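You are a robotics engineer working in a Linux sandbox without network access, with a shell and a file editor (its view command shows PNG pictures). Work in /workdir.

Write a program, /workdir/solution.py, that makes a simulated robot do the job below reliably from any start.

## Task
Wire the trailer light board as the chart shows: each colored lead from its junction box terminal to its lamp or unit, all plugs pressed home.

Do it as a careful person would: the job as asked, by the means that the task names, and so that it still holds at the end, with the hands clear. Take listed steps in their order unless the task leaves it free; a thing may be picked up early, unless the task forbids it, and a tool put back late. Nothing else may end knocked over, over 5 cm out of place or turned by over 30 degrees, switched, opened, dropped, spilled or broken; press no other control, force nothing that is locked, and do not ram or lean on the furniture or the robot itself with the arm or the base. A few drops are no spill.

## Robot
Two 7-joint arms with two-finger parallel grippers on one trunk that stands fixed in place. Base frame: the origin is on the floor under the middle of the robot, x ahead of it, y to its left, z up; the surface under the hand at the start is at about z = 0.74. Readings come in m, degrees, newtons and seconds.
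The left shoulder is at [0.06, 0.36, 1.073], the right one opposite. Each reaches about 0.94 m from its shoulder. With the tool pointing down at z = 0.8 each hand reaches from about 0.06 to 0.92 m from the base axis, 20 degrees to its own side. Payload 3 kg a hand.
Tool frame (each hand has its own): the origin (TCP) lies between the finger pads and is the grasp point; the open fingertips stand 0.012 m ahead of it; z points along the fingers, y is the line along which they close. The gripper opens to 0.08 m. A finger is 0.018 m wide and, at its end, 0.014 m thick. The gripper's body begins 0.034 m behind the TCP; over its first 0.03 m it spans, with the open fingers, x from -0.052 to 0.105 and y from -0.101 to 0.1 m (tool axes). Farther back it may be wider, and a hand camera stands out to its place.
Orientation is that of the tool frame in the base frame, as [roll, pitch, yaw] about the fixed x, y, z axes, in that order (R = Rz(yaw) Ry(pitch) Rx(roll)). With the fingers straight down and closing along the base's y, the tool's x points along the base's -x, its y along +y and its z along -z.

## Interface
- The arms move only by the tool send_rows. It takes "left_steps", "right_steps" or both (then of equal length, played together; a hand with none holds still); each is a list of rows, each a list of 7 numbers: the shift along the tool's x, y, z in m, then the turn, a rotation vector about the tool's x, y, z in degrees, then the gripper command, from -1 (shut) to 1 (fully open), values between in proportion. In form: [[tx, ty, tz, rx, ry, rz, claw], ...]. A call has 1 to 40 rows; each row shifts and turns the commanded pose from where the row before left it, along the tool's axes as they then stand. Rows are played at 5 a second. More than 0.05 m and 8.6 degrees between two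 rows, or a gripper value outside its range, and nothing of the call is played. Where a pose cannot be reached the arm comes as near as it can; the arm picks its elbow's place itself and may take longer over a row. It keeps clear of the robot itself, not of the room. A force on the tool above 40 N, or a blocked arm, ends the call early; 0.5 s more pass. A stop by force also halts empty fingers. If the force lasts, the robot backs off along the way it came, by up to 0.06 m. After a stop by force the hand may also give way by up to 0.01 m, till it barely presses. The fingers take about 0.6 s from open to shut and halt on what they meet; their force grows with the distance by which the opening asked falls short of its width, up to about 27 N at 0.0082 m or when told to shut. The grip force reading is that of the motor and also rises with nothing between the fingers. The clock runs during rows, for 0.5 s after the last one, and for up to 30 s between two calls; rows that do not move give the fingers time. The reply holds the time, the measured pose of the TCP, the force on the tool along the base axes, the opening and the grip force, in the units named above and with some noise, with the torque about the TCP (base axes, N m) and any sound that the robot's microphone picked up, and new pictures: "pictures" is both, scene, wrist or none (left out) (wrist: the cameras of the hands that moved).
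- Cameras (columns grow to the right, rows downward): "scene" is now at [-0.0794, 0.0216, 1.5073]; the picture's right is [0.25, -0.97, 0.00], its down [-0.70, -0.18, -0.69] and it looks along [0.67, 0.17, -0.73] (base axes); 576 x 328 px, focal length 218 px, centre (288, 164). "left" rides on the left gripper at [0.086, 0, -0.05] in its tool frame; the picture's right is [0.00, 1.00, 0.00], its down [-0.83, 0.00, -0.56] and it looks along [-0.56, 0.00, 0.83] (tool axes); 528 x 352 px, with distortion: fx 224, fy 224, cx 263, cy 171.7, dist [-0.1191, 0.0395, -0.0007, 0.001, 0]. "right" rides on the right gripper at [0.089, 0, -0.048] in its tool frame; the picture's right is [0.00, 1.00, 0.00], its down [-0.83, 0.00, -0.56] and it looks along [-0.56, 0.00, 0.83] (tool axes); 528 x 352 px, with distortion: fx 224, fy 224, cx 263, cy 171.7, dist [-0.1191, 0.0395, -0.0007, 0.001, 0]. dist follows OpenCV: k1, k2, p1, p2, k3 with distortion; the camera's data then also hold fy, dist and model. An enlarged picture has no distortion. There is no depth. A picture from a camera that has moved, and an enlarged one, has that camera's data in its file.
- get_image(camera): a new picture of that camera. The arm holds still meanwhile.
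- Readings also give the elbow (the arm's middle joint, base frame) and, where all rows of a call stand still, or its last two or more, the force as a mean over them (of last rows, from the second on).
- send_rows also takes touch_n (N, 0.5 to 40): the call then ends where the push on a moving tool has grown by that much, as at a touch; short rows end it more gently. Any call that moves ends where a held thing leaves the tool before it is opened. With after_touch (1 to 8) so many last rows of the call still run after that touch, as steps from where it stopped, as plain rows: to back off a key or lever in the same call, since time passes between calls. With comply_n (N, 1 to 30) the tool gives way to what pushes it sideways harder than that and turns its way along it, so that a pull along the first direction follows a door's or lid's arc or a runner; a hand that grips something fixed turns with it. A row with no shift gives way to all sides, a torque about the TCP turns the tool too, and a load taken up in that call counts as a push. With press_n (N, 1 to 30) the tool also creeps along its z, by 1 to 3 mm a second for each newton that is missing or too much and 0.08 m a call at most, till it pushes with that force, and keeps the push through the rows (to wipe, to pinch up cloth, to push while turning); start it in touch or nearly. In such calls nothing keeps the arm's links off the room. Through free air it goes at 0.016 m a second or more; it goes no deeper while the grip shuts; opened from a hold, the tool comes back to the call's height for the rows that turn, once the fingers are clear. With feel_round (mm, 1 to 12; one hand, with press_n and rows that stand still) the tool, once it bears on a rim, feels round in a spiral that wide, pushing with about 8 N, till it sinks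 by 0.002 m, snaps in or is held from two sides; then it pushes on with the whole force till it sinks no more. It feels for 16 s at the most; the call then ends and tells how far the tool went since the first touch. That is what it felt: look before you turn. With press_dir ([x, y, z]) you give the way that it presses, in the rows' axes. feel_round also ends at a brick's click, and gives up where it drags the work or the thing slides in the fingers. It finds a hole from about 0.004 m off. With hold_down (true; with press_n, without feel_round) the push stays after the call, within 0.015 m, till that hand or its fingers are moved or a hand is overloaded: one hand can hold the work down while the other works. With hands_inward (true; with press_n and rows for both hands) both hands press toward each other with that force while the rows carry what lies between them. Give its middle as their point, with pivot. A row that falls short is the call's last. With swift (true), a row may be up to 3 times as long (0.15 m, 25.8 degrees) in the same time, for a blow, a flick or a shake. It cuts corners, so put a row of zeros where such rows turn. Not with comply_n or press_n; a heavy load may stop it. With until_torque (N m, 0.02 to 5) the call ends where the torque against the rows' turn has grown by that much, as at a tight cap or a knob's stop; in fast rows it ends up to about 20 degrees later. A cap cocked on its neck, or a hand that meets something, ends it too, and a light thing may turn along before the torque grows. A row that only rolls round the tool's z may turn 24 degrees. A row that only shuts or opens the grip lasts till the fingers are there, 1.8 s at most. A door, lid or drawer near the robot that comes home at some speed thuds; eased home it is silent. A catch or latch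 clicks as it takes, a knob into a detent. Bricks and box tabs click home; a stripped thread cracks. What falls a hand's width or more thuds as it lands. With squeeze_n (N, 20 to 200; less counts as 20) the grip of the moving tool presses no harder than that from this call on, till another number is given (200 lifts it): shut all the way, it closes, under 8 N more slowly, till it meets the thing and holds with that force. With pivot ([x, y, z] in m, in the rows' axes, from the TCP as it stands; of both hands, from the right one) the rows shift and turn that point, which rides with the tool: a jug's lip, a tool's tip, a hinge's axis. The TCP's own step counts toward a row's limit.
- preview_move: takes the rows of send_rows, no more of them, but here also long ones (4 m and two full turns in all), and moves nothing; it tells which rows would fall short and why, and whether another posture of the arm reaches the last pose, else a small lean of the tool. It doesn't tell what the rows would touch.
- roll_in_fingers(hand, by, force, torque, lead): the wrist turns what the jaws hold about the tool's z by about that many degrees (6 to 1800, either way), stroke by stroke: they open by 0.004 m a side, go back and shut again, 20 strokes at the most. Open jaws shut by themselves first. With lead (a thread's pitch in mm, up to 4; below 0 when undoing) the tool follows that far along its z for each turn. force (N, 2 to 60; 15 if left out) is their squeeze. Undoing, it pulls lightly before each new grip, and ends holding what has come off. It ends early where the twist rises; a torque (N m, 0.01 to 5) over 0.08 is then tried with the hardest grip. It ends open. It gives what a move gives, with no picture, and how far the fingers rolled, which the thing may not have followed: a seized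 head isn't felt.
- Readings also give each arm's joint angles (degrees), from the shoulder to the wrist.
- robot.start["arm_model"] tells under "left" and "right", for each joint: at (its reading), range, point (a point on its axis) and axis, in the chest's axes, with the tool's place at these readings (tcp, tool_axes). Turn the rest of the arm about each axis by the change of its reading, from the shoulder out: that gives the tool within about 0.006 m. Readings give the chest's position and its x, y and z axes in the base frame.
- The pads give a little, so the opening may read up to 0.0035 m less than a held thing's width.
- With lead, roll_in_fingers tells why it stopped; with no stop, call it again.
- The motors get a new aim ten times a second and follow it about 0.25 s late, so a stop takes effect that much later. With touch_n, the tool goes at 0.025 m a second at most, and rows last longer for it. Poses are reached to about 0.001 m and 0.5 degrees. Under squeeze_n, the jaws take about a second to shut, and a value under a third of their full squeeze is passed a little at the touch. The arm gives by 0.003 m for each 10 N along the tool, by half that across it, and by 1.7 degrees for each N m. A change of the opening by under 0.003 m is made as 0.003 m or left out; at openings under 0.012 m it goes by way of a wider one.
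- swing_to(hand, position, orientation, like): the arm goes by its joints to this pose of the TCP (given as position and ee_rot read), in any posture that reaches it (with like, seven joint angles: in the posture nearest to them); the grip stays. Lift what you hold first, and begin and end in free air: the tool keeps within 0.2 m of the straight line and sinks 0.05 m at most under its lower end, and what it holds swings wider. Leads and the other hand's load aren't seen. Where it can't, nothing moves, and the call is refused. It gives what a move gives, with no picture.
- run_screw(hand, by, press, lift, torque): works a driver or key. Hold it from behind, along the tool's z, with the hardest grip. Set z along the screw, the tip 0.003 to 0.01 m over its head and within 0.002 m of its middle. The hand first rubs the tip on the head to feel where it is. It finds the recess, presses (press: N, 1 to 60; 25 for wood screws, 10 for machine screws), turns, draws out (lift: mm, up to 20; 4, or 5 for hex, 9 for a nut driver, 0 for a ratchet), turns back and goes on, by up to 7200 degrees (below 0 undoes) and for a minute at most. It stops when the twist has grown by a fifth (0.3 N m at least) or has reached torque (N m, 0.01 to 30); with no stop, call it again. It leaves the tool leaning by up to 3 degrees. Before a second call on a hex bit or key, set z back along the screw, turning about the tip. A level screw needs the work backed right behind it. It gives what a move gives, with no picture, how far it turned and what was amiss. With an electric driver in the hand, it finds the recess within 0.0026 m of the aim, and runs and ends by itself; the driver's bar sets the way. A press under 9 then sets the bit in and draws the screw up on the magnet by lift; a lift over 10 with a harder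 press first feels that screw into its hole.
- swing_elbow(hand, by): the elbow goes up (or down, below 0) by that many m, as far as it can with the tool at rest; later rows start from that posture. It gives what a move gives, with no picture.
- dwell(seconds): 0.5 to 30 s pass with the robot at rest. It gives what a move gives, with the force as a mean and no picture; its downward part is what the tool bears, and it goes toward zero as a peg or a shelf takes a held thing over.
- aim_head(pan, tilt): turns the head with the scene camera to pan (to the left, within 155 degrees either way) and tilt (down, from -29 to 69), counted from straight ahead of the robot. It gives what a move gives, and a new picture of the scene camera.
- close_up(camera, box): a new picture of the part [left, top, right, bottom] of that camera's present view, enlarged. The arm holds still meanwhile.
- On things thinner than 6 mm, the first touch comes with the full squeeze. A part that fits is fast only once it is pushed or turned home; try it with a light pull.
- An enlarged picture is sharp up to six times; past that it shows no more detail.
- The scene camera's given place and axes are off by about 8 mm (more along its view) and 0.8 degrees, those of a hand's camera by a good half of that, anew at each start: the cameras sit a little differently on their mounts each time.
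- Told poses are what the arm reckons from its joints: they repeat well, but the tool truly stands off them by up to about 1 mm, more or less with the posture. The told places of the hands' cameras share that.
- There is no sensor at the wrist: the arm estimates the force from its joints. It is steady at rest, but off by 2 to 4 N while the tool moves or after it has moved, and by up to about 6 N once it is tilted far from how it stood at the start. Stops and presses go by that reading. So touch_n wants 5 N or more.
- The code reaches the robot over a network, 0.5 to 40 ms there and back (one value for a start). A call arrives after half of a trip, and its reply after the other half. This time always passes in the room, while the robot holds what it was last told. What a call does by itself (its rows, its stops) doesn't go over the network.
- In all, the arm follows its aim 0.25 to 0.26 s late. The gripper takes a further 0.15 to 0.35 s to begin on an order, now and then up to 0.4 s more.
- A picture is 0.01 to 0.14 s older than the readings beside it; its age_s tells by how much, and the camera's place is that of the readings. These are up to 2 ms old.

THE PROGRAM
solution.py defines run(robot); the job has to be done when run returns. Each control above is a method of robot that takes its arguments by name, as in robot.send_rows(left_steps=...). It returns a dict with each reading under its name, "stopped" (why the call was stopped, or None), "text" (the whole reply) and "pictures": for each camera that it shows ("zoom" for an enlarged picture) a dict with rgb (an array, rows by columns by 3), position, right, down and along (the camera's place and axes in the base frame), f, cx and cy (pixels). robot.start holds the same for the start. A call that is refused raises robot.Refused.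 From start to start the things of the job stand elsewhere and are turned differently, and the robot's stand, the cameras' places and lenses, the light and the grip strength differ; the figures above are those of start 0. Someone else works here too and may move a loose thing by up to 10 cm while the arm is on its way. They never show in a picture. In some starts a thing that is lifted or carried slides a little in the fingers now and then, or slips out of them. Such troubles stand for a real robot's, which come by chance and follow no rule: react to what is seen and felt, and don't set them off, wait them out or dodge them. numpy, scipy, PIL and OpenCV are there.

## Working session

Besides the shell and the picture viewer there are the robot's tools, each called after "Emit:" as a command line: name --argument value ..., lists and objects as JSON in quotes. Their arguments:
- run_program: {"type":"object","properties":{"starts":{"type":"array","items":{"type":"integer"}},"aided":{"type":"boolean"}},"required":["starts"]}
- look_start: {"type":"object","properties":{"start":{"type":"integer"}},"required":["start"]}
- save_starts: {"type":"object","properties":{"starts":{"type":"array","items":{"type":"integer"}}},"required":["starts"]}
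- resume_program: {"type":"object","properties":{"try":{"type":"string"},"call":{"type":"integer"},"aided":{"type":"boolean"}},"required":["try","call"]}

Start 0 reads:
time_s: 0.0
left_position: [0.5672, 0.3608, 0.9979]
left_ee_rot: [-180.0, 0.0, 180.0]
left_ft_force: [0.0, 0.0, 0.0]
left_wrist_torque: [0.0, 0.0, 0.0]
left_opening: 0.08
left_grip_force: 0.1
left_joint angles: [0.4, -1.6, -0.5, 132.1, 0.0, 49.5, -0.1]
left_elbow: [0.133, 0.3601, 1.391]
right_position: [0.6733, -0.0459, 1.0403]
right_ee_rot: [180.0, -0.1, -180.0]
right_ft_force: [0.0, 0.0, 0.0]
right_wrist_torque: [0.0, 0.0, 0.0]
right_opening: 0.08
right_grip_force: 0.1
right_joint angles: [22.7, 26.7, 5.5, 86.0, -2.6, 67.5, 28.6]
right_elbow: [0.2551, -0.2702, 1.3191]
chest position: [-0.0002, 0.0001, 1.073]
chest axes: [[1.0, 0.0, 0.0], [0.0, 1.0, 0.0], [0.0, 0.0, 1.0]]
head pan, tilt: [14.3, 46.5]
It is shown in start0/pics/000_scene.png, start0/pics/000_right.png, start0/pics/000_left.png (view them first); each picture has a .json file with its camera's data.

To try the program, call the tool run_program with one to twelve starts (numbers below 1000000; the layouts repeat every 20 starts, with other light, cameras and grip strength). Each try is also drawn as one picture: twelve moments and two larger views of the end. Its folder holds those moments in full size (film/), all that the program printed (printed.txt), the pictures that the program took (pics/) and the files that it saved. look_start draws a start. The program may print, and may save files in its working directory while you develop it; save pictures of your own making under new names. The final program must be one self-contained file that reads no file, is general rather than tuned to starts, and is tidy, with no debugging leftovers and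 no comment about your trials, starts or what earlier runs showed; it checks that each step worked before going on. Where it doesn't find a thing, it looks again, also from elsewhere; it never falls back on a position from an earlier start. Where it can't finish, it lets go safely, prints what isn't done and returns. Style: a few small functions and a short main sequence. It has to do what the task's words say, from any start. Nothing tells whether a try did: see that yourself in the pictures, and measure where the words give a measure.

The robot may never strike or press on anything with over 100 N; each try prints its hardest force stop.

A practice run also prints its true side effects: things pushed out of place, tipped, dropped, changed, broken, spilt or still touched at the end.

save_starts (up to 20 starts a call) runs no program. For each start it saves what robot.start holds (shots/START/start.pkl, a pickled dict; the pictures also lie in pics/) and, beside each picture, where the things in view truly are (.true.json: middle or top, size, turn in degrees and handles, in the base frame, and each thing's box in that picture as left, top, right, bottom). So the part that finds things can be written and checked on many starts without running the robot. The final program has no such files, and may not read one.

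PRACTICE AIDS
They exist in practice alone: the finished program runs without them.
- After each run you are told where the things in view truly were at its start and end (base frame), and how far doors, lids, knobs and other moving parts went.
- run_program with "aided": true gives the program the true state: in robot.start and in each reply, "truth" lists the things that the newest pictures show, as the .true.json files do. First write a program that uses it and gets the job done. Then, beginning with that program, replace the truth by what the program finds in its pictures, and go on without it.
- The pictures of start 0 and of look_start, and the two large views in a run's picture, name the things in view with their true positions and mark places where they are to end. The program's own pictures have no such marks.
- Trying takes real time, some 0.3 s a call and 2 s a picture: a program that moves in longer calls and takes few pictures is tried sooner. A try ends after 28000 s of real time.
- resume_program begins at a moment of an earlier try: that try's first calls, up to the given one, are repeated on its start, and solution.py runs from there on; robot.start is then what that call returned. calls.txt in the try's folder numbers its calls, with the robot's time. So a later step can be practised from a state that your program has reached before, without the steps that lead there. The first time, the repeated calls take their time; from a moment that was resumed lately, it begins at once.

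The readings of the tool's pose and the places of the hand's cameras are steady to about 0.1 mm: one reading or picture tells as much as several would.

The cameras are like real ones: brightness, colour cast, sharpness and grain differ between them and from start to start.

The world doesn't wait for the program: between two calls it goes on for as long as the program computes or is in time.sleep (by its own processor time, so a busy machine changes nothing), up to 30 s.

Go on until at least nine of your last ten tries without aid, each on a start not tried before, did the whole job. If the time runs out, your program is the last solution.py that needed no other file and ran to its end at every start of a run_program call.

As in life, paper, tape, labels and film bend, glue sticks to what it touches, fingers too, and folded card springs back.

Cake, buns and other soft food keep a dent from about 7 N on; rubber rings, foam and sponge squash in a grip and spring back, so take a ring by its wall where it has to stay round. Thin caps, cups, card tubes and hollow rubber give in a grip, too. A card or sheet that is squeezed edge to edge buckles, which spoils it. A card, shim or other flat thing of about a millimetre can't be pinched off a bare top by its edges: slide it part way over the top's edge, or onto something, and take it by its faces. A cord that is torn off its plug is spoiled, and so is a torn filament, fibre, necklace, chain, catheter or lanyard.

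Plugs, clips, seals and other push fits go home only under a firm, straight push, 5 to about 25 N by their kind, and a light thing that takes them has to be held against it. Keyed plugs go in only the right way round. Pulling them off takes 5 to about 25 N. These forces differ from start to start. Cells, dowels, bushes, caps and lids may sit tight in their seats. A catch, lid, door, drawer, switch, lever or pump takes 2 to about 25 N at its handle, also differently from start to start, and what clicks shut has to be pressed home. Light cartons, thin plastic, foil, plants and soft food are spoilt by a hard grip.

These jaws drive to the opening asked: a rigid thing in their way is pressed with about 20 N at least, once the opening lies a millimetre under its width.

```bash
cd /workdir; ls -laR . | head -50; cat start0/pics/*.json
```

```text
.:
total 16
drwxr-xr-x  4 agent agent 4096 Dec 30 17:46 .
drwxr-xr-x 22 root  root  4096 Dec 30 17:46 ..
drwxr-xr-x  2 agent agent 4096 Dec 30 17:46 pics
drwxr-xr-x  3 agent agent 4096 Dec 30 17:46 start0

./pics:
total 8
drwxr-xr-x 2 agent agent 4096 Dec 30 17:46 .
drwxr-xr-x 4 agent agent 4096 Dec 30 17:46 ..

./start0:
total 12
drwxr-xr-x 3 agent agent 4096 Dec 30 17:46 .
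drwxr-xr-x 4 agent agent 4096 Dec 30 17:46 ..
drwxr-xr-x 2 agent agent 4096 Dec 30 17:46 pics

./start0/pics:
total 808
drwxr-xr-x 2 agent agent   4096 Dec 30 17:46 .
drwxr-xr-x 3 agent agent   4096 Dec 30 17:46 ..
-rw-r--r-- 1 agent agent    275 Jan  1  1970 000_left.json
-rw-r--r-- 1 agent agent 267541 Jan  1  1970 000_left.png
-rw-r--r-- 1 agent agent    273 Jan  1  1970 000_right.json
-rw-r--r-- 1 agent agent 252035 Jan  1  1970 000_right.png
-rw-r--r-- 1 agent agent    199 Jan  1  1970 000_scene.json
-rw-r--r-- 1 agent agent 280225 Jan  1  1970 000_scene.png
{"position": [0.4803, 0.3605, 1.0472], "right": [-0.0002, 1.0, -0.0003], "down": [0.8271, 0.0004, 0.5621], "along": [0.5621, -0.0002, -0.8271], "f": 224.0, "cx": 263.0, "cy": 171.7, "fy": 224.0, "dist": [-0.1191, 0.0395, -0.0007, 0.001, 0], "model": "radial", "age_s": 0.051}{"position": [0.584, -0.0454, 1.0891], "right": [0.0001, 1.0, -0.0003], "down": [0.8277, 0.0001, 0.5612], "along": [0.5612, -0.0004, -0.8277], "f": 224.0, "cx": 263.0, "cy": 171.7, "fy": 224.0, "dist": [-0.1191, 0.0395, -0.0007, 0.001, 0], "model": "radial", "age_s": 0.05}{"position": [-0.0794, 0.0216, 1.5073], "right": [0.2475, -0.9689, 0.0], "down": [-0.7028, -0.1795, -0.6883], "along": [0.6669, 0.1703, -0.7254], "f": 218.4, "cx": 288.0, "cy": 164.0, "age_s": 0.023}
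```

View /workdir/start0/pics/000_scene.png

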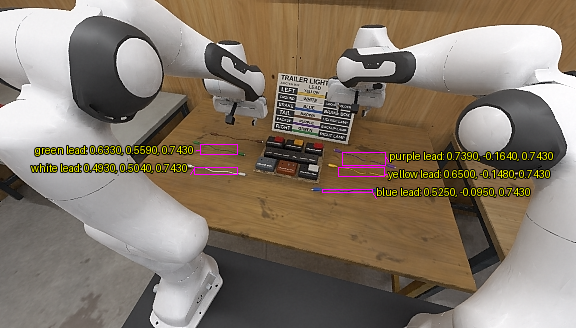

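View /workdir/start0/pics/000_right.png

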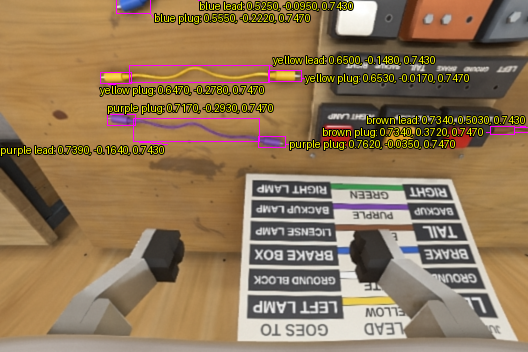

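View /workdir/start0/pics/000_left.png

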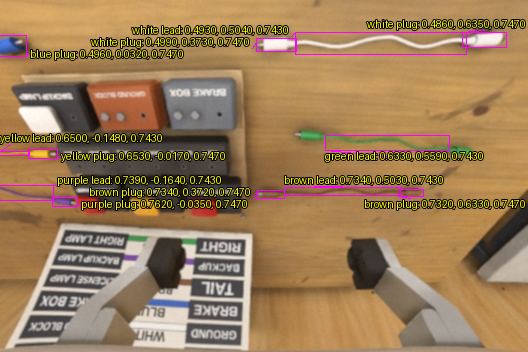

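Emit:
save_starts --starts '[0,1,2,3,4,5,6,7,8,9,10,11,12,13,14,15,16,17,18,19]'

```text
shots/0: start.pkl, pics/000_scene.true.json, pics/000_right.true.json, pics/000_left.true.json
shots/1: start.pkl, pics/000_scene.true.json, pics/000_right.true.json, pics/000_left.true.json
shots/2: start.pkl, pics/000_scene.true.json, pics/000_right.true.json, pics/000_left.true.json
shots/3: start.pkl, pics/000_scene.true.json, pics/000_right.true.json, pics/000_left.true.json
shots/4: start.pkl, pics/000_scene.true.json, pics/000_right.true.json, pics/000_left.true.json
shots/5: start.pkl, pics/000_scene.true.json, pics/000_right.true.json, pics/000_left.true.json
shots/6: start.pkl, pics/000_scene.true.json, pics/000_right.true.json, pics/000_left.true.json
shots/7: start.pkl, pics/000_scene.true.json, pics/000_right.true.json, pics/000_left.true.json
shots/8: start.pkl, pics/000_scene.true.json, pics/000_right.true.json, pics/000_left.true.json
shots/9: start.pkl, pics/000_scene.true.json, pics/000_right.true.json, pics/000_left.true.json
shots/10: start.pkl, pics/000_scene.true.json, pics/000_right.true.json, pics/000_left.true.json
shots/11: start.pkl, pics/000_scene.true.json, pics/000_right.true.json, pics/000_left.true.json
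shots/12: start.pkl, pics/000_scene.true.json, pics/000_right.true.json, pics/000_left.true.json
shots/13: start.pkl, pics/000_scene.true.json, pics/000_right.true.json, pics/000_left.true.json
shots/14: start.pkl, pics/000_scene.true.json, pics/000_right.true.json, pics/000_left.true.json
shots/15: start.pkl, pics/000_scene.true.json, pics/000_right.true.json, pics/000_left.true.json
shots/16: start.pkl, pics/000_scene.true.json, pics/000_right.true.json, pics/000_left.true.json
shots/17: start.pkl, pics/000_scene.true.json, pics/000_right.true.json, pics/000_left.true.json
shots/18: start.pkl, pics/000_scene.true.json, pics/000_right.true.json, pics/000_left.true.json
shots/19: start.pkl, pics/000_scene.true.json, pics/000_right.true.json, pics/000_left.true.json
```

```bash
cd /workdir; nproc; free -g; python3 -c "import cv2, scipy, numpy, PIL, sys; print(cv2.__version__, scipy.__version__, numpy.__version__, PIL.__version__, sys.version)"; pip list 2>/dev/null; fc-list | head -30
```

```text
2
               total        used        free      shared  buff/cache   available
Mem:               3           0           3           0           0           3
Swap:              0           0           0
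4.12.0 1.16.1 2.3.5 12.3.0 3.13.15 (main, Aug  5 2026, 12:25:43) [GCC 15.3.0]bash: fc-list: command not found
```

```bash
cd /workdir; ls -R shots/0; for c in scene left right; do cat shots/0/pics/000_$c.true.json; echo; echo; done; python3 -c "
import pickle
d=pickle.load(open('shots/0/start.pkl','rb'))
for k,v in d.items():
    if k=='pictures':
        for c,p in v.items(): print(c,{a:(b if a!='rgb' else b.shape) for a,b in p.items()})
    else: print(k,':',v)
"
```

```text
shots/0:
pics
start.pkl

shots/0/pics:
000_left.json
000_left.png
000_left.true.json
000_right.json
000_right.png
000_right.true.json
000_scene.json
000_scene.png
000_scene.true.json
{"time_s": 0.0, "things": [{"name": "yellow lead", "centre": [0.65, -0.148, 0.743], "corners": [[0.648, -0.257, 0.747], [0.648, -0.257, 0.747], [0.652, -0.039, 0.747], [0.652, -0.039, 0.747]], "top_z": 0.747, "box": [338, 167, 384, 176]}, {"name": "yellow plug", "centre": [0.653, -0.017, 0.747], "size": [0.014, 0.014, 0.048], "yaw": 2.0, "tilt": 90, "foot_top_z": [0.74, 0.754]}, {"name": "yellow plug", "centre": [0.647, -0.278, 0.747], "size": [0.014, 0.014, 0.048], "yaw": 175.0, "tilt": 90, "foot_top_z": [0.74, 0.754]}, {"name": "white lead", "centre": [0.493, 0.504, 0.743], "corners": [[0.487, 0.613, 0.747], [0.498, 0.395, 0.747], [0.498, 0.395, 0.747], [0.487, 0.613, 0.747]], "top_z": 0.747, "box": [194, 167, 237, 174]}, {"name": "white plug", "centre": [0.486, 0.635, 0.747], "size": [0.014, 0.014, 0.048], "yaw": 4.0, "tilt": 90, "foot_top_z": [0.739, 0.755]}, {"name": "white plug", "centre": [0.499, 0.373, 0.747], "size": [0.014, 0.014, 0.048], "yaw": -178.0, "tilt": 90, "foot_top_z": [0.739, 0.755]}, {"name": "blue lead", "centre": [0.525, -0.095, 0.743], "corners": [[0.501, 0.011, 0.747], [0.55, -0.201, 0.747],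 [0.55, -0.201, 0.747], [0.501, 0.011, 0.747]], "top_z": 0.747, "box": [322, 189, 372, 192]}, {"name": "blue plug", "centre": [0.496, 0.032, 0.747], "size": [0.014, 0.014, 0.048], "yaw": 16.0, "tilt": 90, "foot_top_z": [0.74, 0.754]}, {"name": "blue plug", "centre": [0.555, -0.222, 0.747], "size": [0.014, 0.014, 0.048], "yaw": -170.0, "tilt": 90, "foot_top_z": [0.74, 0.754]}, {"name": "brown lead", "centre": [0.734, 0.503, 0.743], "corners": [[0.732, 0.612, 0.747], [0.734, 0.394, 0.747], [0.734, 0.394, 0.747], [0.732, 0.612, 0.747]], "top_z": 0.747}, {"name": "brown plug", "centre": [0.732, 0.633, 0.747], "size": [0.014, 0.014, 0.048], "yaw": 1.0, "tilt": 90, "foot_top_z": [0.739, 0.755]}, {"name": "brown plug", "centre": [0.734, 0.372, 0.747], "size": [0.014, 0.014, 0.048], "yaw": 180.0, "tilt": 90, "foot_top_z": [0.739, 0.755]}, {"name": "purple lead", "centre": [0.739, -0.164, 0.743], "corners": [[0.72, -0.271, 0.747], [0.72, -0.271, 0.747], [0.758, -0.057, 0.747], [0.758, -0.057, 0.747]], "top_z": 0.747, "box": [342, 152, 385, 165]}, {"name": "purple plug", "centre": [0.762, -0.035, 0.747], "size": [0.014, 0.014, 0.048], "yaw": -7.0, "tilt": 90, "foot_top_z": [0.74, 0.754]}, {"name": "purple plug", "centre": [0.717, -0.293, 0.747], "size": [0.014, 0.014, 0.048], "yaw": 167.0, "tilt": 90, "foot_top_z": [0.74, 0.754]}, {"name": "green lead", "centre": [0.633, 0.559, 0.743], "corners": [[0.623, 0.45, 0.747], [0.623, 0.45, 0.747], [0.642, 0.667, 0.747], [0.642, 0.667, 0.747]], "top_z": 0.747, "box": [200, 144, 237, 154]}]}

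{"time_s": 0.0, "things": [{"name": "yellow lead", "centre": [0.65, -0.148, 0.743], "corners": [[0.648, -0.257, 0.747], [0.648, -0.257, 0.747], [0.652, -0.039, 0.747], [0.652, -0.039, 0.747]], "top_z": 0.747, "box": [-8, 151, 29, 155]}, {"name": "yellow plug", "centre": [0.653, -0.017, 0.747], "size": [0.014, 0.014, 0.048], "yaw": 2.0, "tilt": 90, "foot_top_z": [0.74, 0.754], "box": [28, 149, 57, 158]}, {"name": "yellow plug", "centre": [0.647, -0.278, 0.747], "size": [0.014, 0.014, 0.048], "yaw": 175.0, "tilt": 90, "foot_top_z": [0.74, 0.754]}, {"name": "white lead", "centre": [0.493, 0.504, 0.743], "corners": [[0.487, 0.613, 0.747], [0.498, 0.395, 0.747], [0.498, 0.395, 0.747], [0.487, 0.613, 0.747]], "top_z": 0.747, "box": [295, 32, 466, 54]}, {"name": "white plug", "centre": [0.486, 0.635, 0.747], "size": [0.014, 0.014, 0.048], "yaw": 4.0, "tilt": 90, "foot_top_z": [0.739, 0.755], "box": [462, 32, 506, 47]}, {"name": "white plug", "centre": [0.499, 0.373, 0.747], "size": [0.014, 0.014, 0.048], "yaw": -178.0, "tilt": 90, "foot_top_z": [0.739, 0.755], "box": [256, 38, 296, 51]}, {"name": "blue lead", "centre": [0.525, -0.095, 0.743], "corners": [[0.501, 0.011, 0.747], [0.55, -0.201, 0.747], [0.55, -0.201, 0.747], [0.501, 0.011, 0.747]], "top_z": 0.747}, {"name": "blue plug", "centre": [0.496, 0.032, 0.747], "size": [0.014, 0.014, 0.048], "yaw": 16.0, "tilt": 90, "foot_top_z": [0.74, 0.754], "box": [-13, 35, 26, 56]}, {"name": "blue plug", "centre": [0.555, -0.222, 0.747], "size": [0.014, 0.014, 0.048], "yaw": -170.0, "tilt": 90, "foot_top_z": [0.74, 0.754]}, {"name": "brown lead", "centre": [0.734, 0.503, 0.743], "corners": [[0.732, 0.612, 0.747], [0.734, 0.394, 0.747], [0.734, 0.394, 0.747], [0.732, 0.612, 0.747]], "top_z": 0.747, "box": [284, 187, 400, 195]}, {"name":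 "brown plug", "centre": [0.732, 0.633, 0.747], "size": [0.014, 0.014, 0.048], "yaw": 1.0, "tilt": 90, "foot_top_z": [0.739, 0.755], "box": [398, 189, 423, 196]}, {"name": "brown plug", "centre": [0.734, 0.372, 0.747], "size": [0.014, 0.014, 0.048], "yaw": 180.0, "tilt": 90, "foot_top_z": [0.739, 0.755], "box": [257, 190, 284, 198]}, {"name": "purple lead", "centre": [0.739, -0.164, 0.743], "corners": [[0.72, -0.271, 0.747], [0.72, -0.271, 0.747], [0.758, -0.057, 0.747], [0.758, -0.057, 0.747]], "top_z": 0.747, "box": [-8, 185, 53, 200]}, {"name": "purple plug", "centre": [0.762, -0.035, 0.747], "size": [0.014, 0.014, 0.048], "yaw": -7.0, "tilt": 90, "foot_top_z": [0.74, 0.754], "box": [52, 197, 77, 206]}, {"name": "purple plug", "centre": [0.717, -0.293, 0.747], "size": [0.014, 0.014, 0.048], "yaw": 167.0, "tilt": 90, "foot_top_z": [0.74, 0.754]}, {"name": "green lead", "centre": [0.633, 0.559, 0.743], "corners": [[0.623, 0.45, 0.747], [0.623, 0.45, 0.747], [0.642, 0.667, 0.747], [0.642, 0.667, 0.747]], "top_z": 0.747, "box": [325, 135, 449, 150]}]}

{"time_s": 0.0, "things": [{"name": "yellow lead", "centre": [0.65, -0.148, 0.743], "corners": [[0.648, -0.257, 0.747], [0.648, -0.257, 0.747], [0.652, -0.039, 0.747], [0.652, -0.039, 0.747]], "top_z": 0.747, "box": [129, 65, 269, 82]}, {"name": "yellow plug", "centre": [0.653, -0.017, 0.747], "size": [0.014, 0.014, 0.048], "yaw": 2.0, "tilt": 90, "foot_top_z": [0.74, 0.754], "box": [268, 70, 301, 81]}, {"name": "yellow plug", "centre": [0.647, -0.278, 0.747], "size": [0.014, 0.014, 0.048], "yaw": 175.0, "tilt": 90, "foot_top_z": [0.74, 0.754], "box": [100, 72, 131, 83]}, {"name": "white lead", "centre": [0.493, 0.504, 0.743], "corners": [[0.487, 0.613, 0.747], [0.498, 0.395, 0.747], [0.498, 0.395, 0.747], [0.487, 0.613, 0.747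]], "top_z": 0.747}, {"name": "white plug", "centre": [0.486, 0.635, 0.747], "size": [0.014, 0.014, 0.048], "yaw": 4.0, "tilt": 90, "foot_top_z": [0.739, 0.755]}, {"name": "white plug", "centre": [0.499, 0.373, 0.747], "size": [0.014, 0.014, 0.048], "yaw": -178.0, "tilt": 90, "foot_top_z": [0.739, 0.755]}, {"name": "blue lead", "centre": [0.525, -0.095, 0.743], "corners": [[0.501, 0.011, 0.747], [0.55, -0.201, 0.747], [0.55, -0.201, 0.747], [0.501, 0.011, 0.747]], "top_z": 0.747, "box": [147, -13, 195, -1]}, {"name": "blue plug", "centre": [0.496, 0.032, 0.747], "size": [0.014, 0.014, 0.048], "yaw": 16.0, "tilt": 90, "foot_top_z": [0.74, 0.754]}, {"name": "blue plug", "centre": [0.555, -0.222, 0.747], "size": [0.014, 0.014, 0.048], "yaw": -170.0, "tilt": 90, "foot_top_z": [0.74, 0.754], "box": [116, -7, 150, 13]}, {"name": "brown lead", "centre": [0.734, 0.503, 0.743], "corners": [[0.732, 0.612, 0.747], [0.734, 0.394, 0.747], [0.734, 0.394, 0.747], [0.732, 0.612, 0.747]], "top_z": 0.747, "box": [514, 127, 537, 132]}, {"name": "brown plug", "centre": [0.732, 0.633, 0.747], "size": [0.014, 0.014, 0.048], "yaw": 1.0, "tilt": 90, "foot_top_z": [0.739, 0.755]}, {"name": "brown plug", "centre": [0.734, 0.372, 0.747], "size": [0.014, 0.014, 0.048], "yaw": 180.0, "tilt": 90, "foot_top_z": [0.739, 0.755], "box": [490, 126, 514, 134]}, {"name": "purple lead", "centre": [0.739, -0.164, 0.743], "corners": [[0.72, -0.271, 0.747], [0.72, -0.271, 0.747], [0.758, -0.057, 0.747], [0.758, -0.057, 0.747]], "top_z": 0.747, "box": [133, 118, 259, 141]}, {"name": "purple plug", "centre": [0.762, -0.035, 0.747], "size": [0.014, 0.014, 0.048], "yaw": -7.0, "tilt": 90, "foot_top_z": [0.74, 0.754], "box": [258, 136, 285, 147]}, {"name": "purple plug", "centre": [0.717, -0.293, 0.747], "size": [0.014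, 0.014, 0.048], "yaw": 167.0, "tilt": 90, "foot_top_z": [0.74, 0.754], "box": [107, 114, 135, 125]}, {"name": "green lead", "centre": [0.633, 0.559, 0.743], "corners": [[0.623, 0.45, 0.747], [0.623, 0.45, 0.747], [0.642, 0.667, 0.747], [0.642, 0.667, 0.747]], "top_z": 0.747}]}

stopped : None
text : time_s: 0.0
left_position: [0.5672, 0.3608, 0.9979]
left_ee_rot: [-180.0, 0.0, 180.0]
left_ft_force: [0.0, 0.0, 0.0]
left_wrist_torque: [0.0, 0.0, 0.0]
left_opening: 0.08
left_grip_force: 0.1
left_joint angles: [0.4, -1.6, -0.5, 132.1, 0.0, 49.5, -0.1]
left_elbow: [0.133, 0.3601, 1.391]
right_position: [0.6733, -0.0459, 1.0403]
right_ee_rot: [180.0, -0.1, -180.0]
right_ft_force: [0.0, 0.0, 0.0]
right_wrist_torque: [0.0, 0.0, 0.0]
right_opening: 0.08
right_grip_force: 0.1
right_joint angles: [22.7, 26.7, 5.5, 86.0, -2.6, 67.5, 28.6]
right_elbow: [0.2551, -0.2702, 1.3191]
chest position: [-0.0002, 0.0001, 1.073]
chest axes: [[1.0, 0.0, 0.0], [0.0, 1.0, 0.0], [0.0, 0.0, 1.0]]
head pan, tilt: [14.3, 46.5]
time_s : 0.0
left_position : [0.5672, 0.3608, 0.9979]
left_ee_rot : [-180.0, 0.0, 180.0]
left_ft_force : [0.0, 0.0, 0.0]
left_wrist_torque : [0.0, 0.0, 0.0]
left_opening : 0.08
left_grip_force : 0.1
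left_joint angles : [0.4, -1.6, -0.5, 132.1, 0.0, 49.5, -0.1]
left_elbow : [0.133, 0.3601, 1.391]
right_position : [0.6733, -0.0459, 1.0403]
right_ee_rot : [180.0, -0.1, -180.0]
right_ft_force : [0.0, 0.0, 0.0]
right_wrist_torque : [0.0, 0.0, 0.0]
right_opening : 0.08
right_grip_force : 0.1
right_joint angles : [22.7, 26.7, 5.5, 86.0, -2.6, 67.5, 28.6]
right_elbow : [0.2551, -0.2702, 1.3191]
chest position : [-0.0002, 0.0001, 1.073]
chest axes : [[1.0, 0.0, 0.0], [0.0, 1.0, 0.0], [0.0, 0.0, 1.0]]
head pan, tilt : [14.3, 46.5]
scene {'position': array([-0.0794,  0.0216,  1.5073]), 'right': array([ 0.2475, -0.9689,  0.    ]), 'down': array([-0.7028, -0.1795, -0.6883]), 'along': array([ 0.6669,  0.1703, -0.7254]), 'f': 218.4, 'cx': 288.0, 'cy': 164.0, 'age_s': 0.023, 'rgb': (328, 576, 3)}
right {'position': array([ 0.584 , -0.0454,  1.0891]), 'right': array([ 1.e-04,  1.e+00, -3.e-04]), 'down': array([8.277e-01, 1.000e-04, 5.612e-01]), 'along': array([ 5.612e-01, -4.000e-04, -8.277e-01]), 'f': 224.0, 'cx': 263.0, 'cy': 171.7, 'fy': 224.0, 'dist': array([-0.1191,  0.0395, -0.0007,  0.001 ,  0.    ]), 'model': 'radial', 'age_s': 0.05, 'rgb': (352, 528, 3)}
left {'position': array([0.4803, 0.3605, 1.0472]), 'right': array([-2.e-04,  1.e+00, -3.e-04]), 'down': array([8.271e-01, 4.000e-04, 5.621e-01]), 'along': array([ 5.621e-01, -2.000e-04, -8.271e-01]), 'f': 224.0, 'cx': 263.0, 'cy': 171.7, 'fy': 224.0, 'dist': array([-0.1191,  0.0395, -0.0007,  0.001 ,  0.    ]), 'model': 'radial', 'age_s': 0.051, 'rgb': (352, 528, 3)}
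arm_model : {'left': {'at': [0.37, -1.64, -0.45, 132.1, -0.02, 49.53, -0.09], 'range': [[-164.0, 164.0], [-99.0, 99.0], [-164.0, 164.0], [6.0, 174.0], [-164.0, 164.0], [-33.0, 179.0], [-209.0, 119.0]], 'point': [[0.06, 0.36, 0.0], [0.06, 0.36, 0.0], [0.0509, 0.3601, 0.3159], [0.1334, 0.3602, 0.3182], [0.4791, 0.3606, 0.1319], [0.4791, 0.3606, 0.1319], [0.5672, 0.3607, 0.0249]], 'axis': [[0.0, 0.0, -1.0], [0.0065, 1.0, 0.0], [0.0287, -0.0002, -0.9996], [-0.0014, 1.0, -0.0002], [-0.7609, -0.0009, 0.6488], [-0.0012, 1.0, 0.0], [-0.0003, 0.0, 1.0]], 'slides': [False, False, False, False, False, False, False], 'tcp': [0.5672, 0.3607, -0.0751], 'tool_axes': [[-1.0, 0.0003, -0.0003], [0.0003, 1.0, 0.0], [0.0003, 0.0, -1.0]]}, 'right': {'at': [22.69, 26.65, 5.5, 86.01, -2.64, 67.51, 28.64], 'range': [[-164.0, 164.0], [-99.0, 99.0], [-164.0, 164.0], [6.0, 174.0], [-164.0, 164.0], [-33.0, 179.0], [-209.0, 119.0]], 'point': [[0.06, -0.36, 0.0], [0.06, -0.36, 0.0], [0.1908, -0.3053, 0.2824], [0.2555, -0.2697, 0.2456], [0.5963, -0.088, 0.1745], [0.5963, -0.088, 0.1745], [0.6735, -0.0459, 0.0674]], 'axis': [[0.0, 0.0, 1.0], [-0.3857, 0.9226, 0.0], [0.4139, 0.173, 0.8937], [-0.463, 0.8853, 0.043], [0.8107, 0.4425, -0.3833], [-0.479, 0.8778, 0.0004], [-0.001, -0.0001, -1.0]], 'slides': [False, False, False, False, False, False, False], 'tcp': [0.6734, -0.0459, -0.0326], 'tool_axes': [[-1.0, 0.0003, 0.001], [0.0003, 1.0, -0.0001], [-0.001, -0.0001, -1.0]]}}
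```

```bash
cd /workdir; mkdir -p view; python3 -c "
import pickle, cv2, numpy as np
def L(s): return pickle.load(open(f'shots/{s}/start.pkl','rb'))
for g in range(2):
    rows=[]
    for r in range(4):
        row=[]
        for c in range(3):
            s=g*12+r*3+c
            row.append(L(s)['pictures']['scene']['rgb'] if s<20 else np.zeros((328,576,3),np.uint8))
        rows.append(np.hstack(row))
    cv2.imwrite(f'view/scenes{g}.png',np.vstack(rows)[:,:,::-1])
for s in range(20):
    d=L(s); print(s,d['left_position'],d['right_position'],d['head pan, tilt'],d['chest position'], d['left_ee_rot'], d['right_ee_rot'])
"
```

```text
0 [0.5672, 0.3608, 0.9979] [0.6733, -0.0459, 1.0403] [14.3, 46.5] [-0.0002, 0.0001, 1.073] [-180.0, 0.0, 180.0] [180.0, -0.1, -180.0]
1 [0.6085, 0.1535, 1.0189] [0.6489, -0.2622, 1.1038] [-4.0, 47.8] [0.0002, -0.0001, 1.073] [-180.0, 0.0, -180.0] [-180.0, 0.1, -180.0]
2 [0.518, 0.2552, 0.9996] [0.4851, -0.1783, 1.0989] [4.5, 46.5] [0.0002, -0.0001, 1.073] [-180.0, 0.0, 180.0] [180.0, 0.0, 179.9]
3 [0.5897, 0.2802, 1.0714] [0.5238, -0.191, 1.0253] [3.2, 49.2] [0.0001, 0.0, 1.0729] [180.0, 0.0, 180.0] [180.0, 0.0, 180.0]
4 [0.4743, 0.2838, 1.0646] [0.6196, -0.2122, 1.1005] [3.1, 48.2] [-0.0, 0.0002, 1.0729] [180.0, 0.0, -180.0] [-180.0, 0.0, 180.0]
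5 [0.5649, 0.3137, 1.0604] [0.6385, -0.1814, 1.1048] [7.6, 46.8] [-0.0001, 0.0002, 1.073] [-180.0, 0.0, -180.0] [180.0, 0.0, -180.0]
6 [0.5282, 0.2371, 1.0065] [0.5118, -0.219, 1.0892] [2.8, 47.1] [0.0001, -0.0001, 1.0731] [-180.0, 0.0, -179.9] [-179.7, 0.3, -179.9]
7 [0.447, 0.2693, 1.1012] [0.5071, -0.1362, 1.0185] [4.0, 49.2] [-0.0002, -0.0001, 1.0729] [-179.9, 0.0, -180.0] [-180.0, 0.0, -180.0]
8 [0.4974, 0.2978, 1.0703] [0.6277, -0.2343, 1.0079] [5.3, 48.2] [0.0, -0.0001, 1.073] [-180.0, 0.0, 180.0] [-180.0, 0.0, -179.9]
9 [0.5058, 0.2685, 1.023] [0.6689, -0.1681, 1.0814] [7.3, 48.6] [0.0001, -0.0002, 1.073] [-180.0, 0.0, 180.0] [180.0, 0.0, 180.0]
10 [0.5517, 0.2402, 1.0338] [0.5353, -0.18, 1.0605] [5.6, 46.7] [-0.0002, -0.0, 1.0729] [180.0, 0.0, -180.0] [180.0, 0.0, -180.0]
11 [0.4497, 0.2685, 0.9988] [0.5933, -0.1377, 1.0107] [10.2, 44.2] [-0.0002, -0.0001, 1.0729] [180.0, 0.0, 180.0] [-180.0, 0.0, -180.0]
12 [0.4849, 0.2188, 1.0382] [0.5797, -0.1664, 1.0917] [4.2, 49.3] [-0.0001, -0.0001, 1.073] [-180.0, 0.0, -180.0] [-180.0, 0.0, 180.0]
13 [0.4562, 0.3284, 1.0657] [0.4814, -0.0597, 1.008] [10.1, 46.8] [-0.0, -0.0002, 1.073] [180.0, 0.0, -179.9] [180.0, 0.0, -180.0]
14 [0.5859, 0.1796, 1.0287] [0.5773, -0.3539, 1.076] [-2.4, 48.4] [-0.0002, -0.0, 1.073] [-180.0, 0.0, -180.0] [-180.0, 0.0, -180.0]
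15 [0.5257, 0.2328, 1.0841] [0.6637, -0.2197, 1.0938] [7.8, 50.5] [-0.0, -0.0, 1.0728] [-180.0, 0.0, -179.9] [-180.0, 0.0, 179.9]
16 [0.6169, 0.1993, 1.0398] [0.5174, -0.2523, 1.086] [-1.2, 47.4] [0.0001, -0.0002, 1.0729] [-180.0, 0.0, -179.9] [180.0, 0.0, -179.9]
17 [0.4797, 0.3407, 1.0928] [0.5363, -0.1441, 1.1071] [8.2, 45.1] [0.0002, 0.0001, 1.073] [-180.0, 0.0, -179.9] [180.0, 0.1, 180.0]
18 [0.5296, 0.3947, 1.0219] [0.6773, -0.0479, 1.0467] [12.0, 49.0] [-0.0001, -0.0001, 1.073] [180.0, 0.0, 180.0] [180.0, 0.0, -180.0]
19 [0.5221, 0.3129, 1.0952] [0.6209, -0.2714, 1.0151] [1.4, 49.7] [-0.0001, 0.0, 1.0733] [-180.0, 0.0, 180.0] [-180.0, 0.0, -180.0]
```

View /workdir/view/scenes0.png

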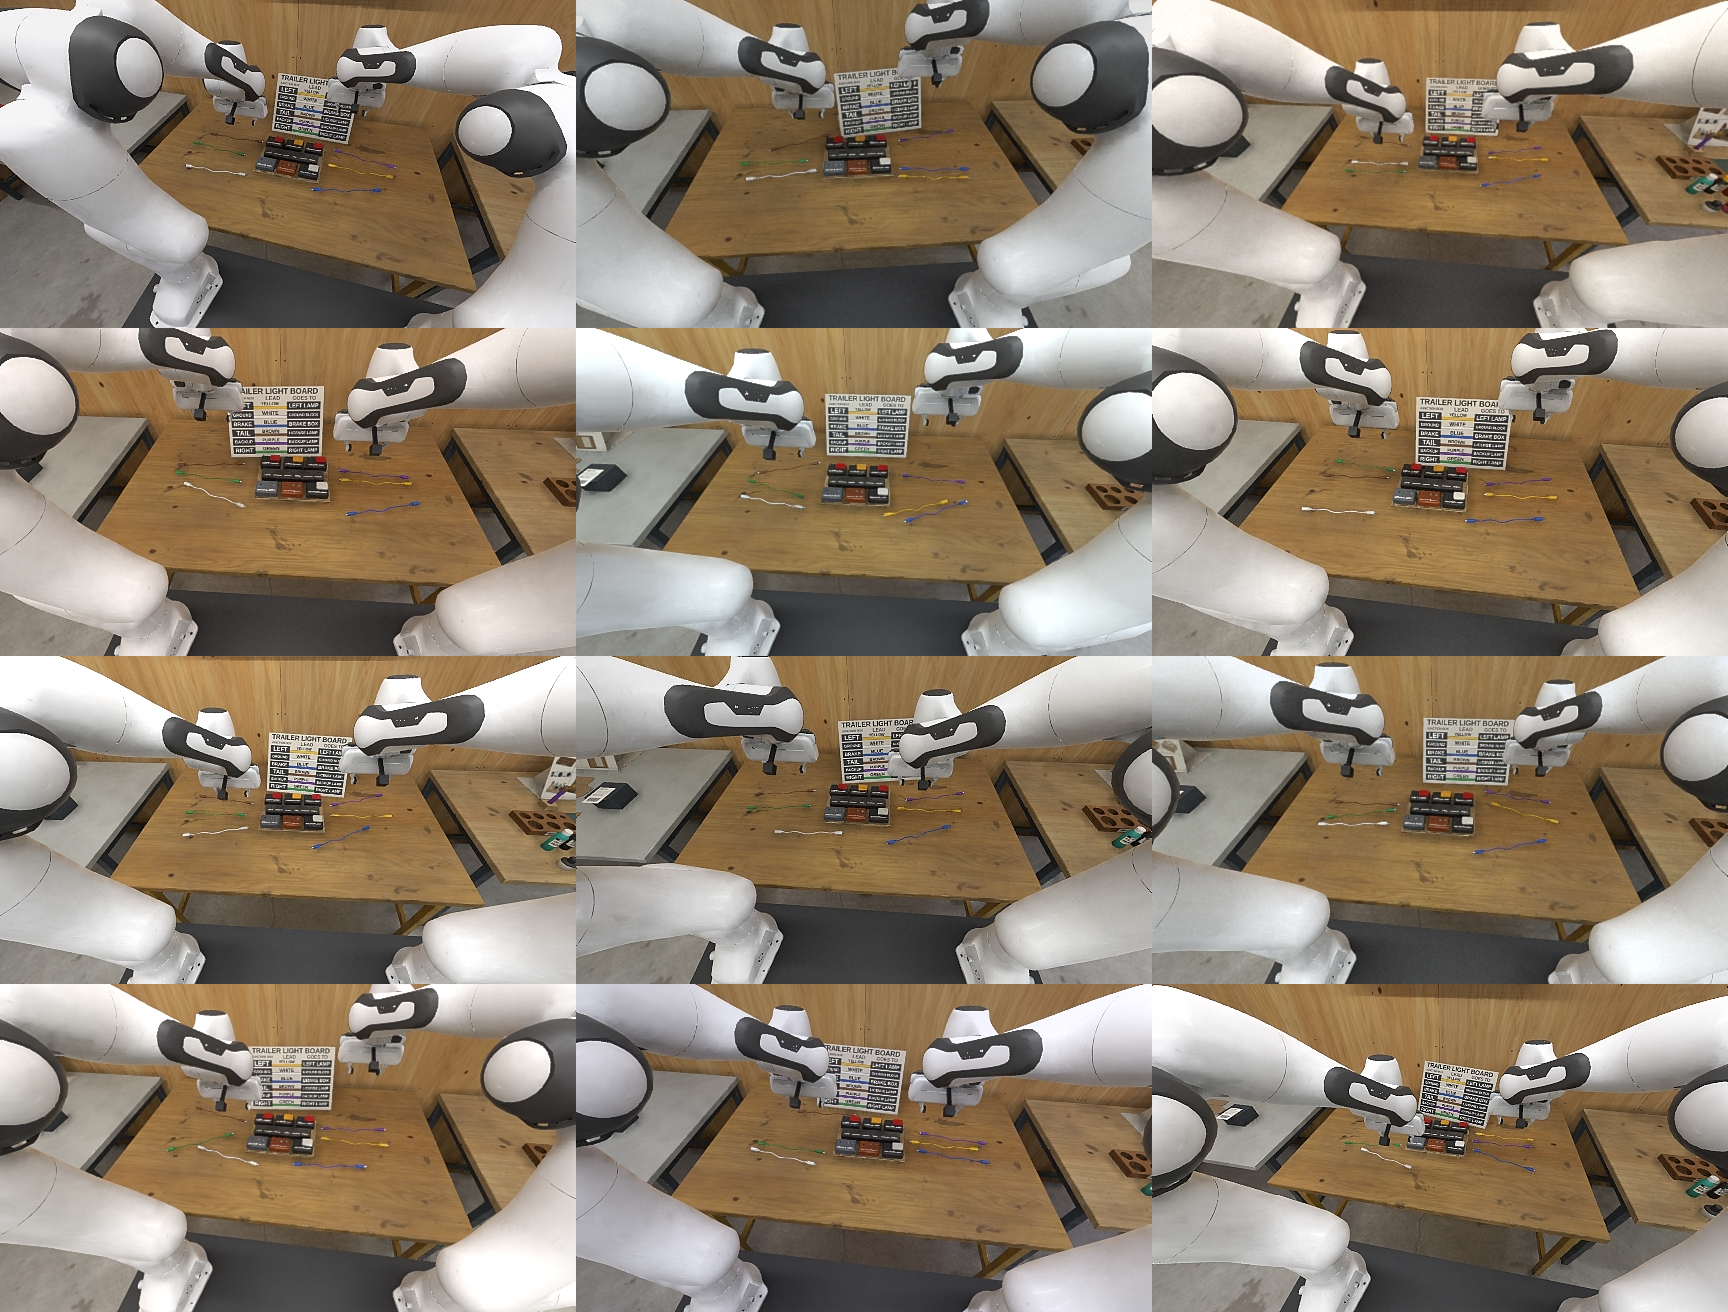

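View /workdir/view/scenes1.png

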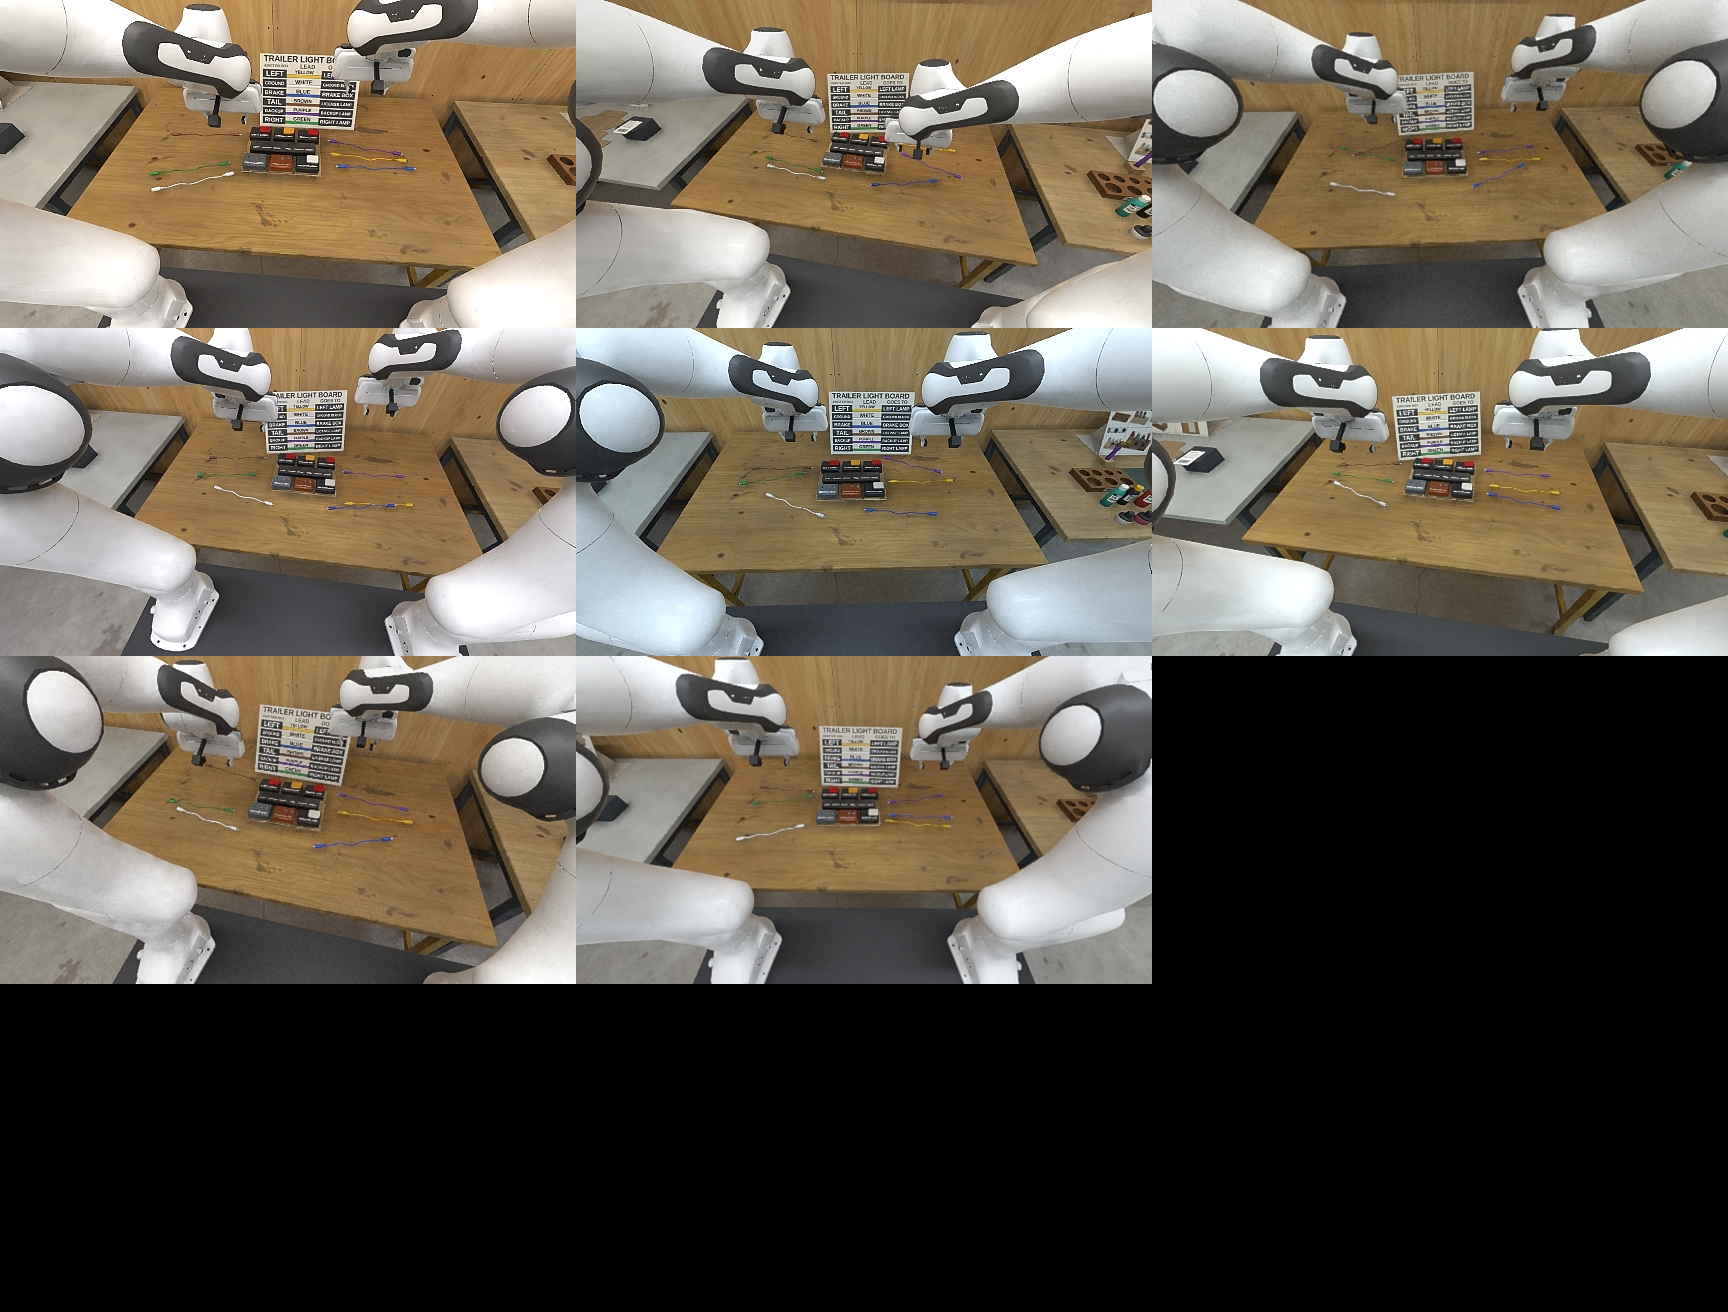

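```bash
cd /workdir; cat > solution.py <<'EOF'
import numpy as np, cv2, pickle
from scipy.spatial.transform import Rotation as Rot

def pose(r, h):
    return np.array(r[h+'_position']), Rot.from_euler('xyz', r[h+'_ee_rot'], degrees=True)

def rows_to(p, R, p2, R2, claw):
    n = int(max(1, np.ceil(np.linalg.norm(p2-p)/0.045), np.ceil(np.degrees((R.inv()*R2).magnitude())/8)))
    rv = (R.inv()*R2).as_rotvec()/n
    rows = []
    Rc = R
    for i in range(n):
        rows.append(list(Rc.inv().apply((p2-p)/n)) + list(np.degrees(rv)) + [claw])
        Rc = Rc*Rot.from_rotvec(rv)
    return [[float(v) for v in row] for row in rows]

def run(robot):
    r = robot.start
    print(r.get('truth'))
    p, R = pose(r, 'right')
    r = robot.send_rows(right_steps=rows_to(p, R, np.array([0.55,-0.3,1.05]), R, 1))
    r = robot.close_up(camera='scene', box=[240,60,380,200])
    r = robot.close_up(camera='scene', box=[245,130,335,190])
    p, R = pose(r, 'left') if 'left_position' in r else pose(robot.start,'left')
    print(r['text'])
    Rl = R*Rot.from_euler('y', 34, degrees=True)
    r = robot.send_rows(left_steps=rows_to(p, R, np.array([0.66,0.17,0.92]), Rl, 1), pictures='both')
    print(r['text'])
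    r = robot.close_up(camera='left', box=[130,40,400,220])
    print({k:v for k,v in r['pictures']['zoom'].items() if k!='rgb'}, r['pictures']['zoom']['rgb'].shape)
    p, R = pose(r, 'left')
    r = robot.send_rows(left_steps=rows_to(p, R, np.array([0.62,0.45,0.85]), Rl, 1), pictures='both')
    r = robot.close_up(camera='left', box=[130,40,400,220])
    print(r['text'])
EOF
python3 -c "
import json,glob,cv2,numpy as np
col={'yellow':(0,200,230),'white':(160,160,160),'blue':(255,60,0),'brown':(20,60,120),'purple':(200,0,160),'green':(0,170,0)}
tiles=[]
for s in range(20):
    th={}
    for c in ['scene','left','right']:
        for t in json.load(open(f'shots/{s}/pics/000_{c}.true.json'))['things']:
            th[(t['name'],tuple(t['centre']))]=t
    im=np.full((220,480,3),255,np.uint8)
    P=lambda p:(int(240-(p[1]-0.08)*360),int(200-(p[0]-0.38)*360))
    for (n,c),t in th.items():
        k=n.split()[0]
        if k not in col: print(s,t); continue
        if 'lead' in n:
            cs=t['corners']
            for a in cs:
                for b in cs: cv2.line(im,P(a),P(b),col[k],1)
        else: cv2.circle(im,P(c),4,col[k],-1)
    cv2.putText(im,str(s),(5,20),0,0.6,(0,0,0),2); cv2.rectangle(im,(0,0),(479,219),(0,0,0))
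    tiles.append(im)
    A=np.array([c for (n,c) in th if 'plug' in n]); print(s,len(A),A.min(0),A.max(0))
cv2.imwrite('view/leads.png',np.vstack([np.hstack(tiles[i*4:i*4+4]) for i in range(5)]))
"
```

```text
0 10 [ 0.486 -0.293  0.747] [0.762 0.635 0.747]
1 10 [ 0.525 -0.506  0.747] [0.81  0.485 0.747]
2 10 [ 0.51  -0.463  0.747] [0.809 0.53  0.747]
3 10 [ 0.477 -0.452  0.747] [0.731 0.535 0.747]
4 10 [ 0.463 -0.411  0.747] [0.793 0.573 0.747]
5 10 [ 0.474 -0.374  0.747] [0.761 0.614 0.747]
6 10 [ 0.499 -0.439  0.747] [0.856 0.518 0.747]
7 10 [ 0.444 -0.423  0.747] [0.763 0.587 0.747]
8 10 [ 0.457 -0.409  0.747] [0.81  0.575 0.747]
9 10 [ 0.47  -0.329  0.747] [0.796 0.614 0.747]
10 10 [ 0.527 -0.474  0.747] [0.859 0.519 0.747]
11 10 [ 0.526 -0.293  0.747] [0.863 0.665 0.747]
12 10 [ 0.427 -0.415  0.747] [0.735 0.553 0.747]
13 10 [ 0.513 -0.295  0.747] [0.805 0.68  0.747]
14 10 [ 0.475 -0.524  0.747] [0.798 0.44  0.747]
15 10 [ 0.456 -0.438  0.747] [0.747 0.541 0.747]
16 10 [ 0.501 -0.425  0.747] [0.865 0.505 0.747]
17 10 [ 0.568 -0.367  0.747] [0.846 0.623 0.747]
18 10 [ 0.46  -0.311  0.747] [0.832 0.632 0.747]
19 10 [ 0.454 -0.396  0.747] [0.796 0.557 0.747]
```

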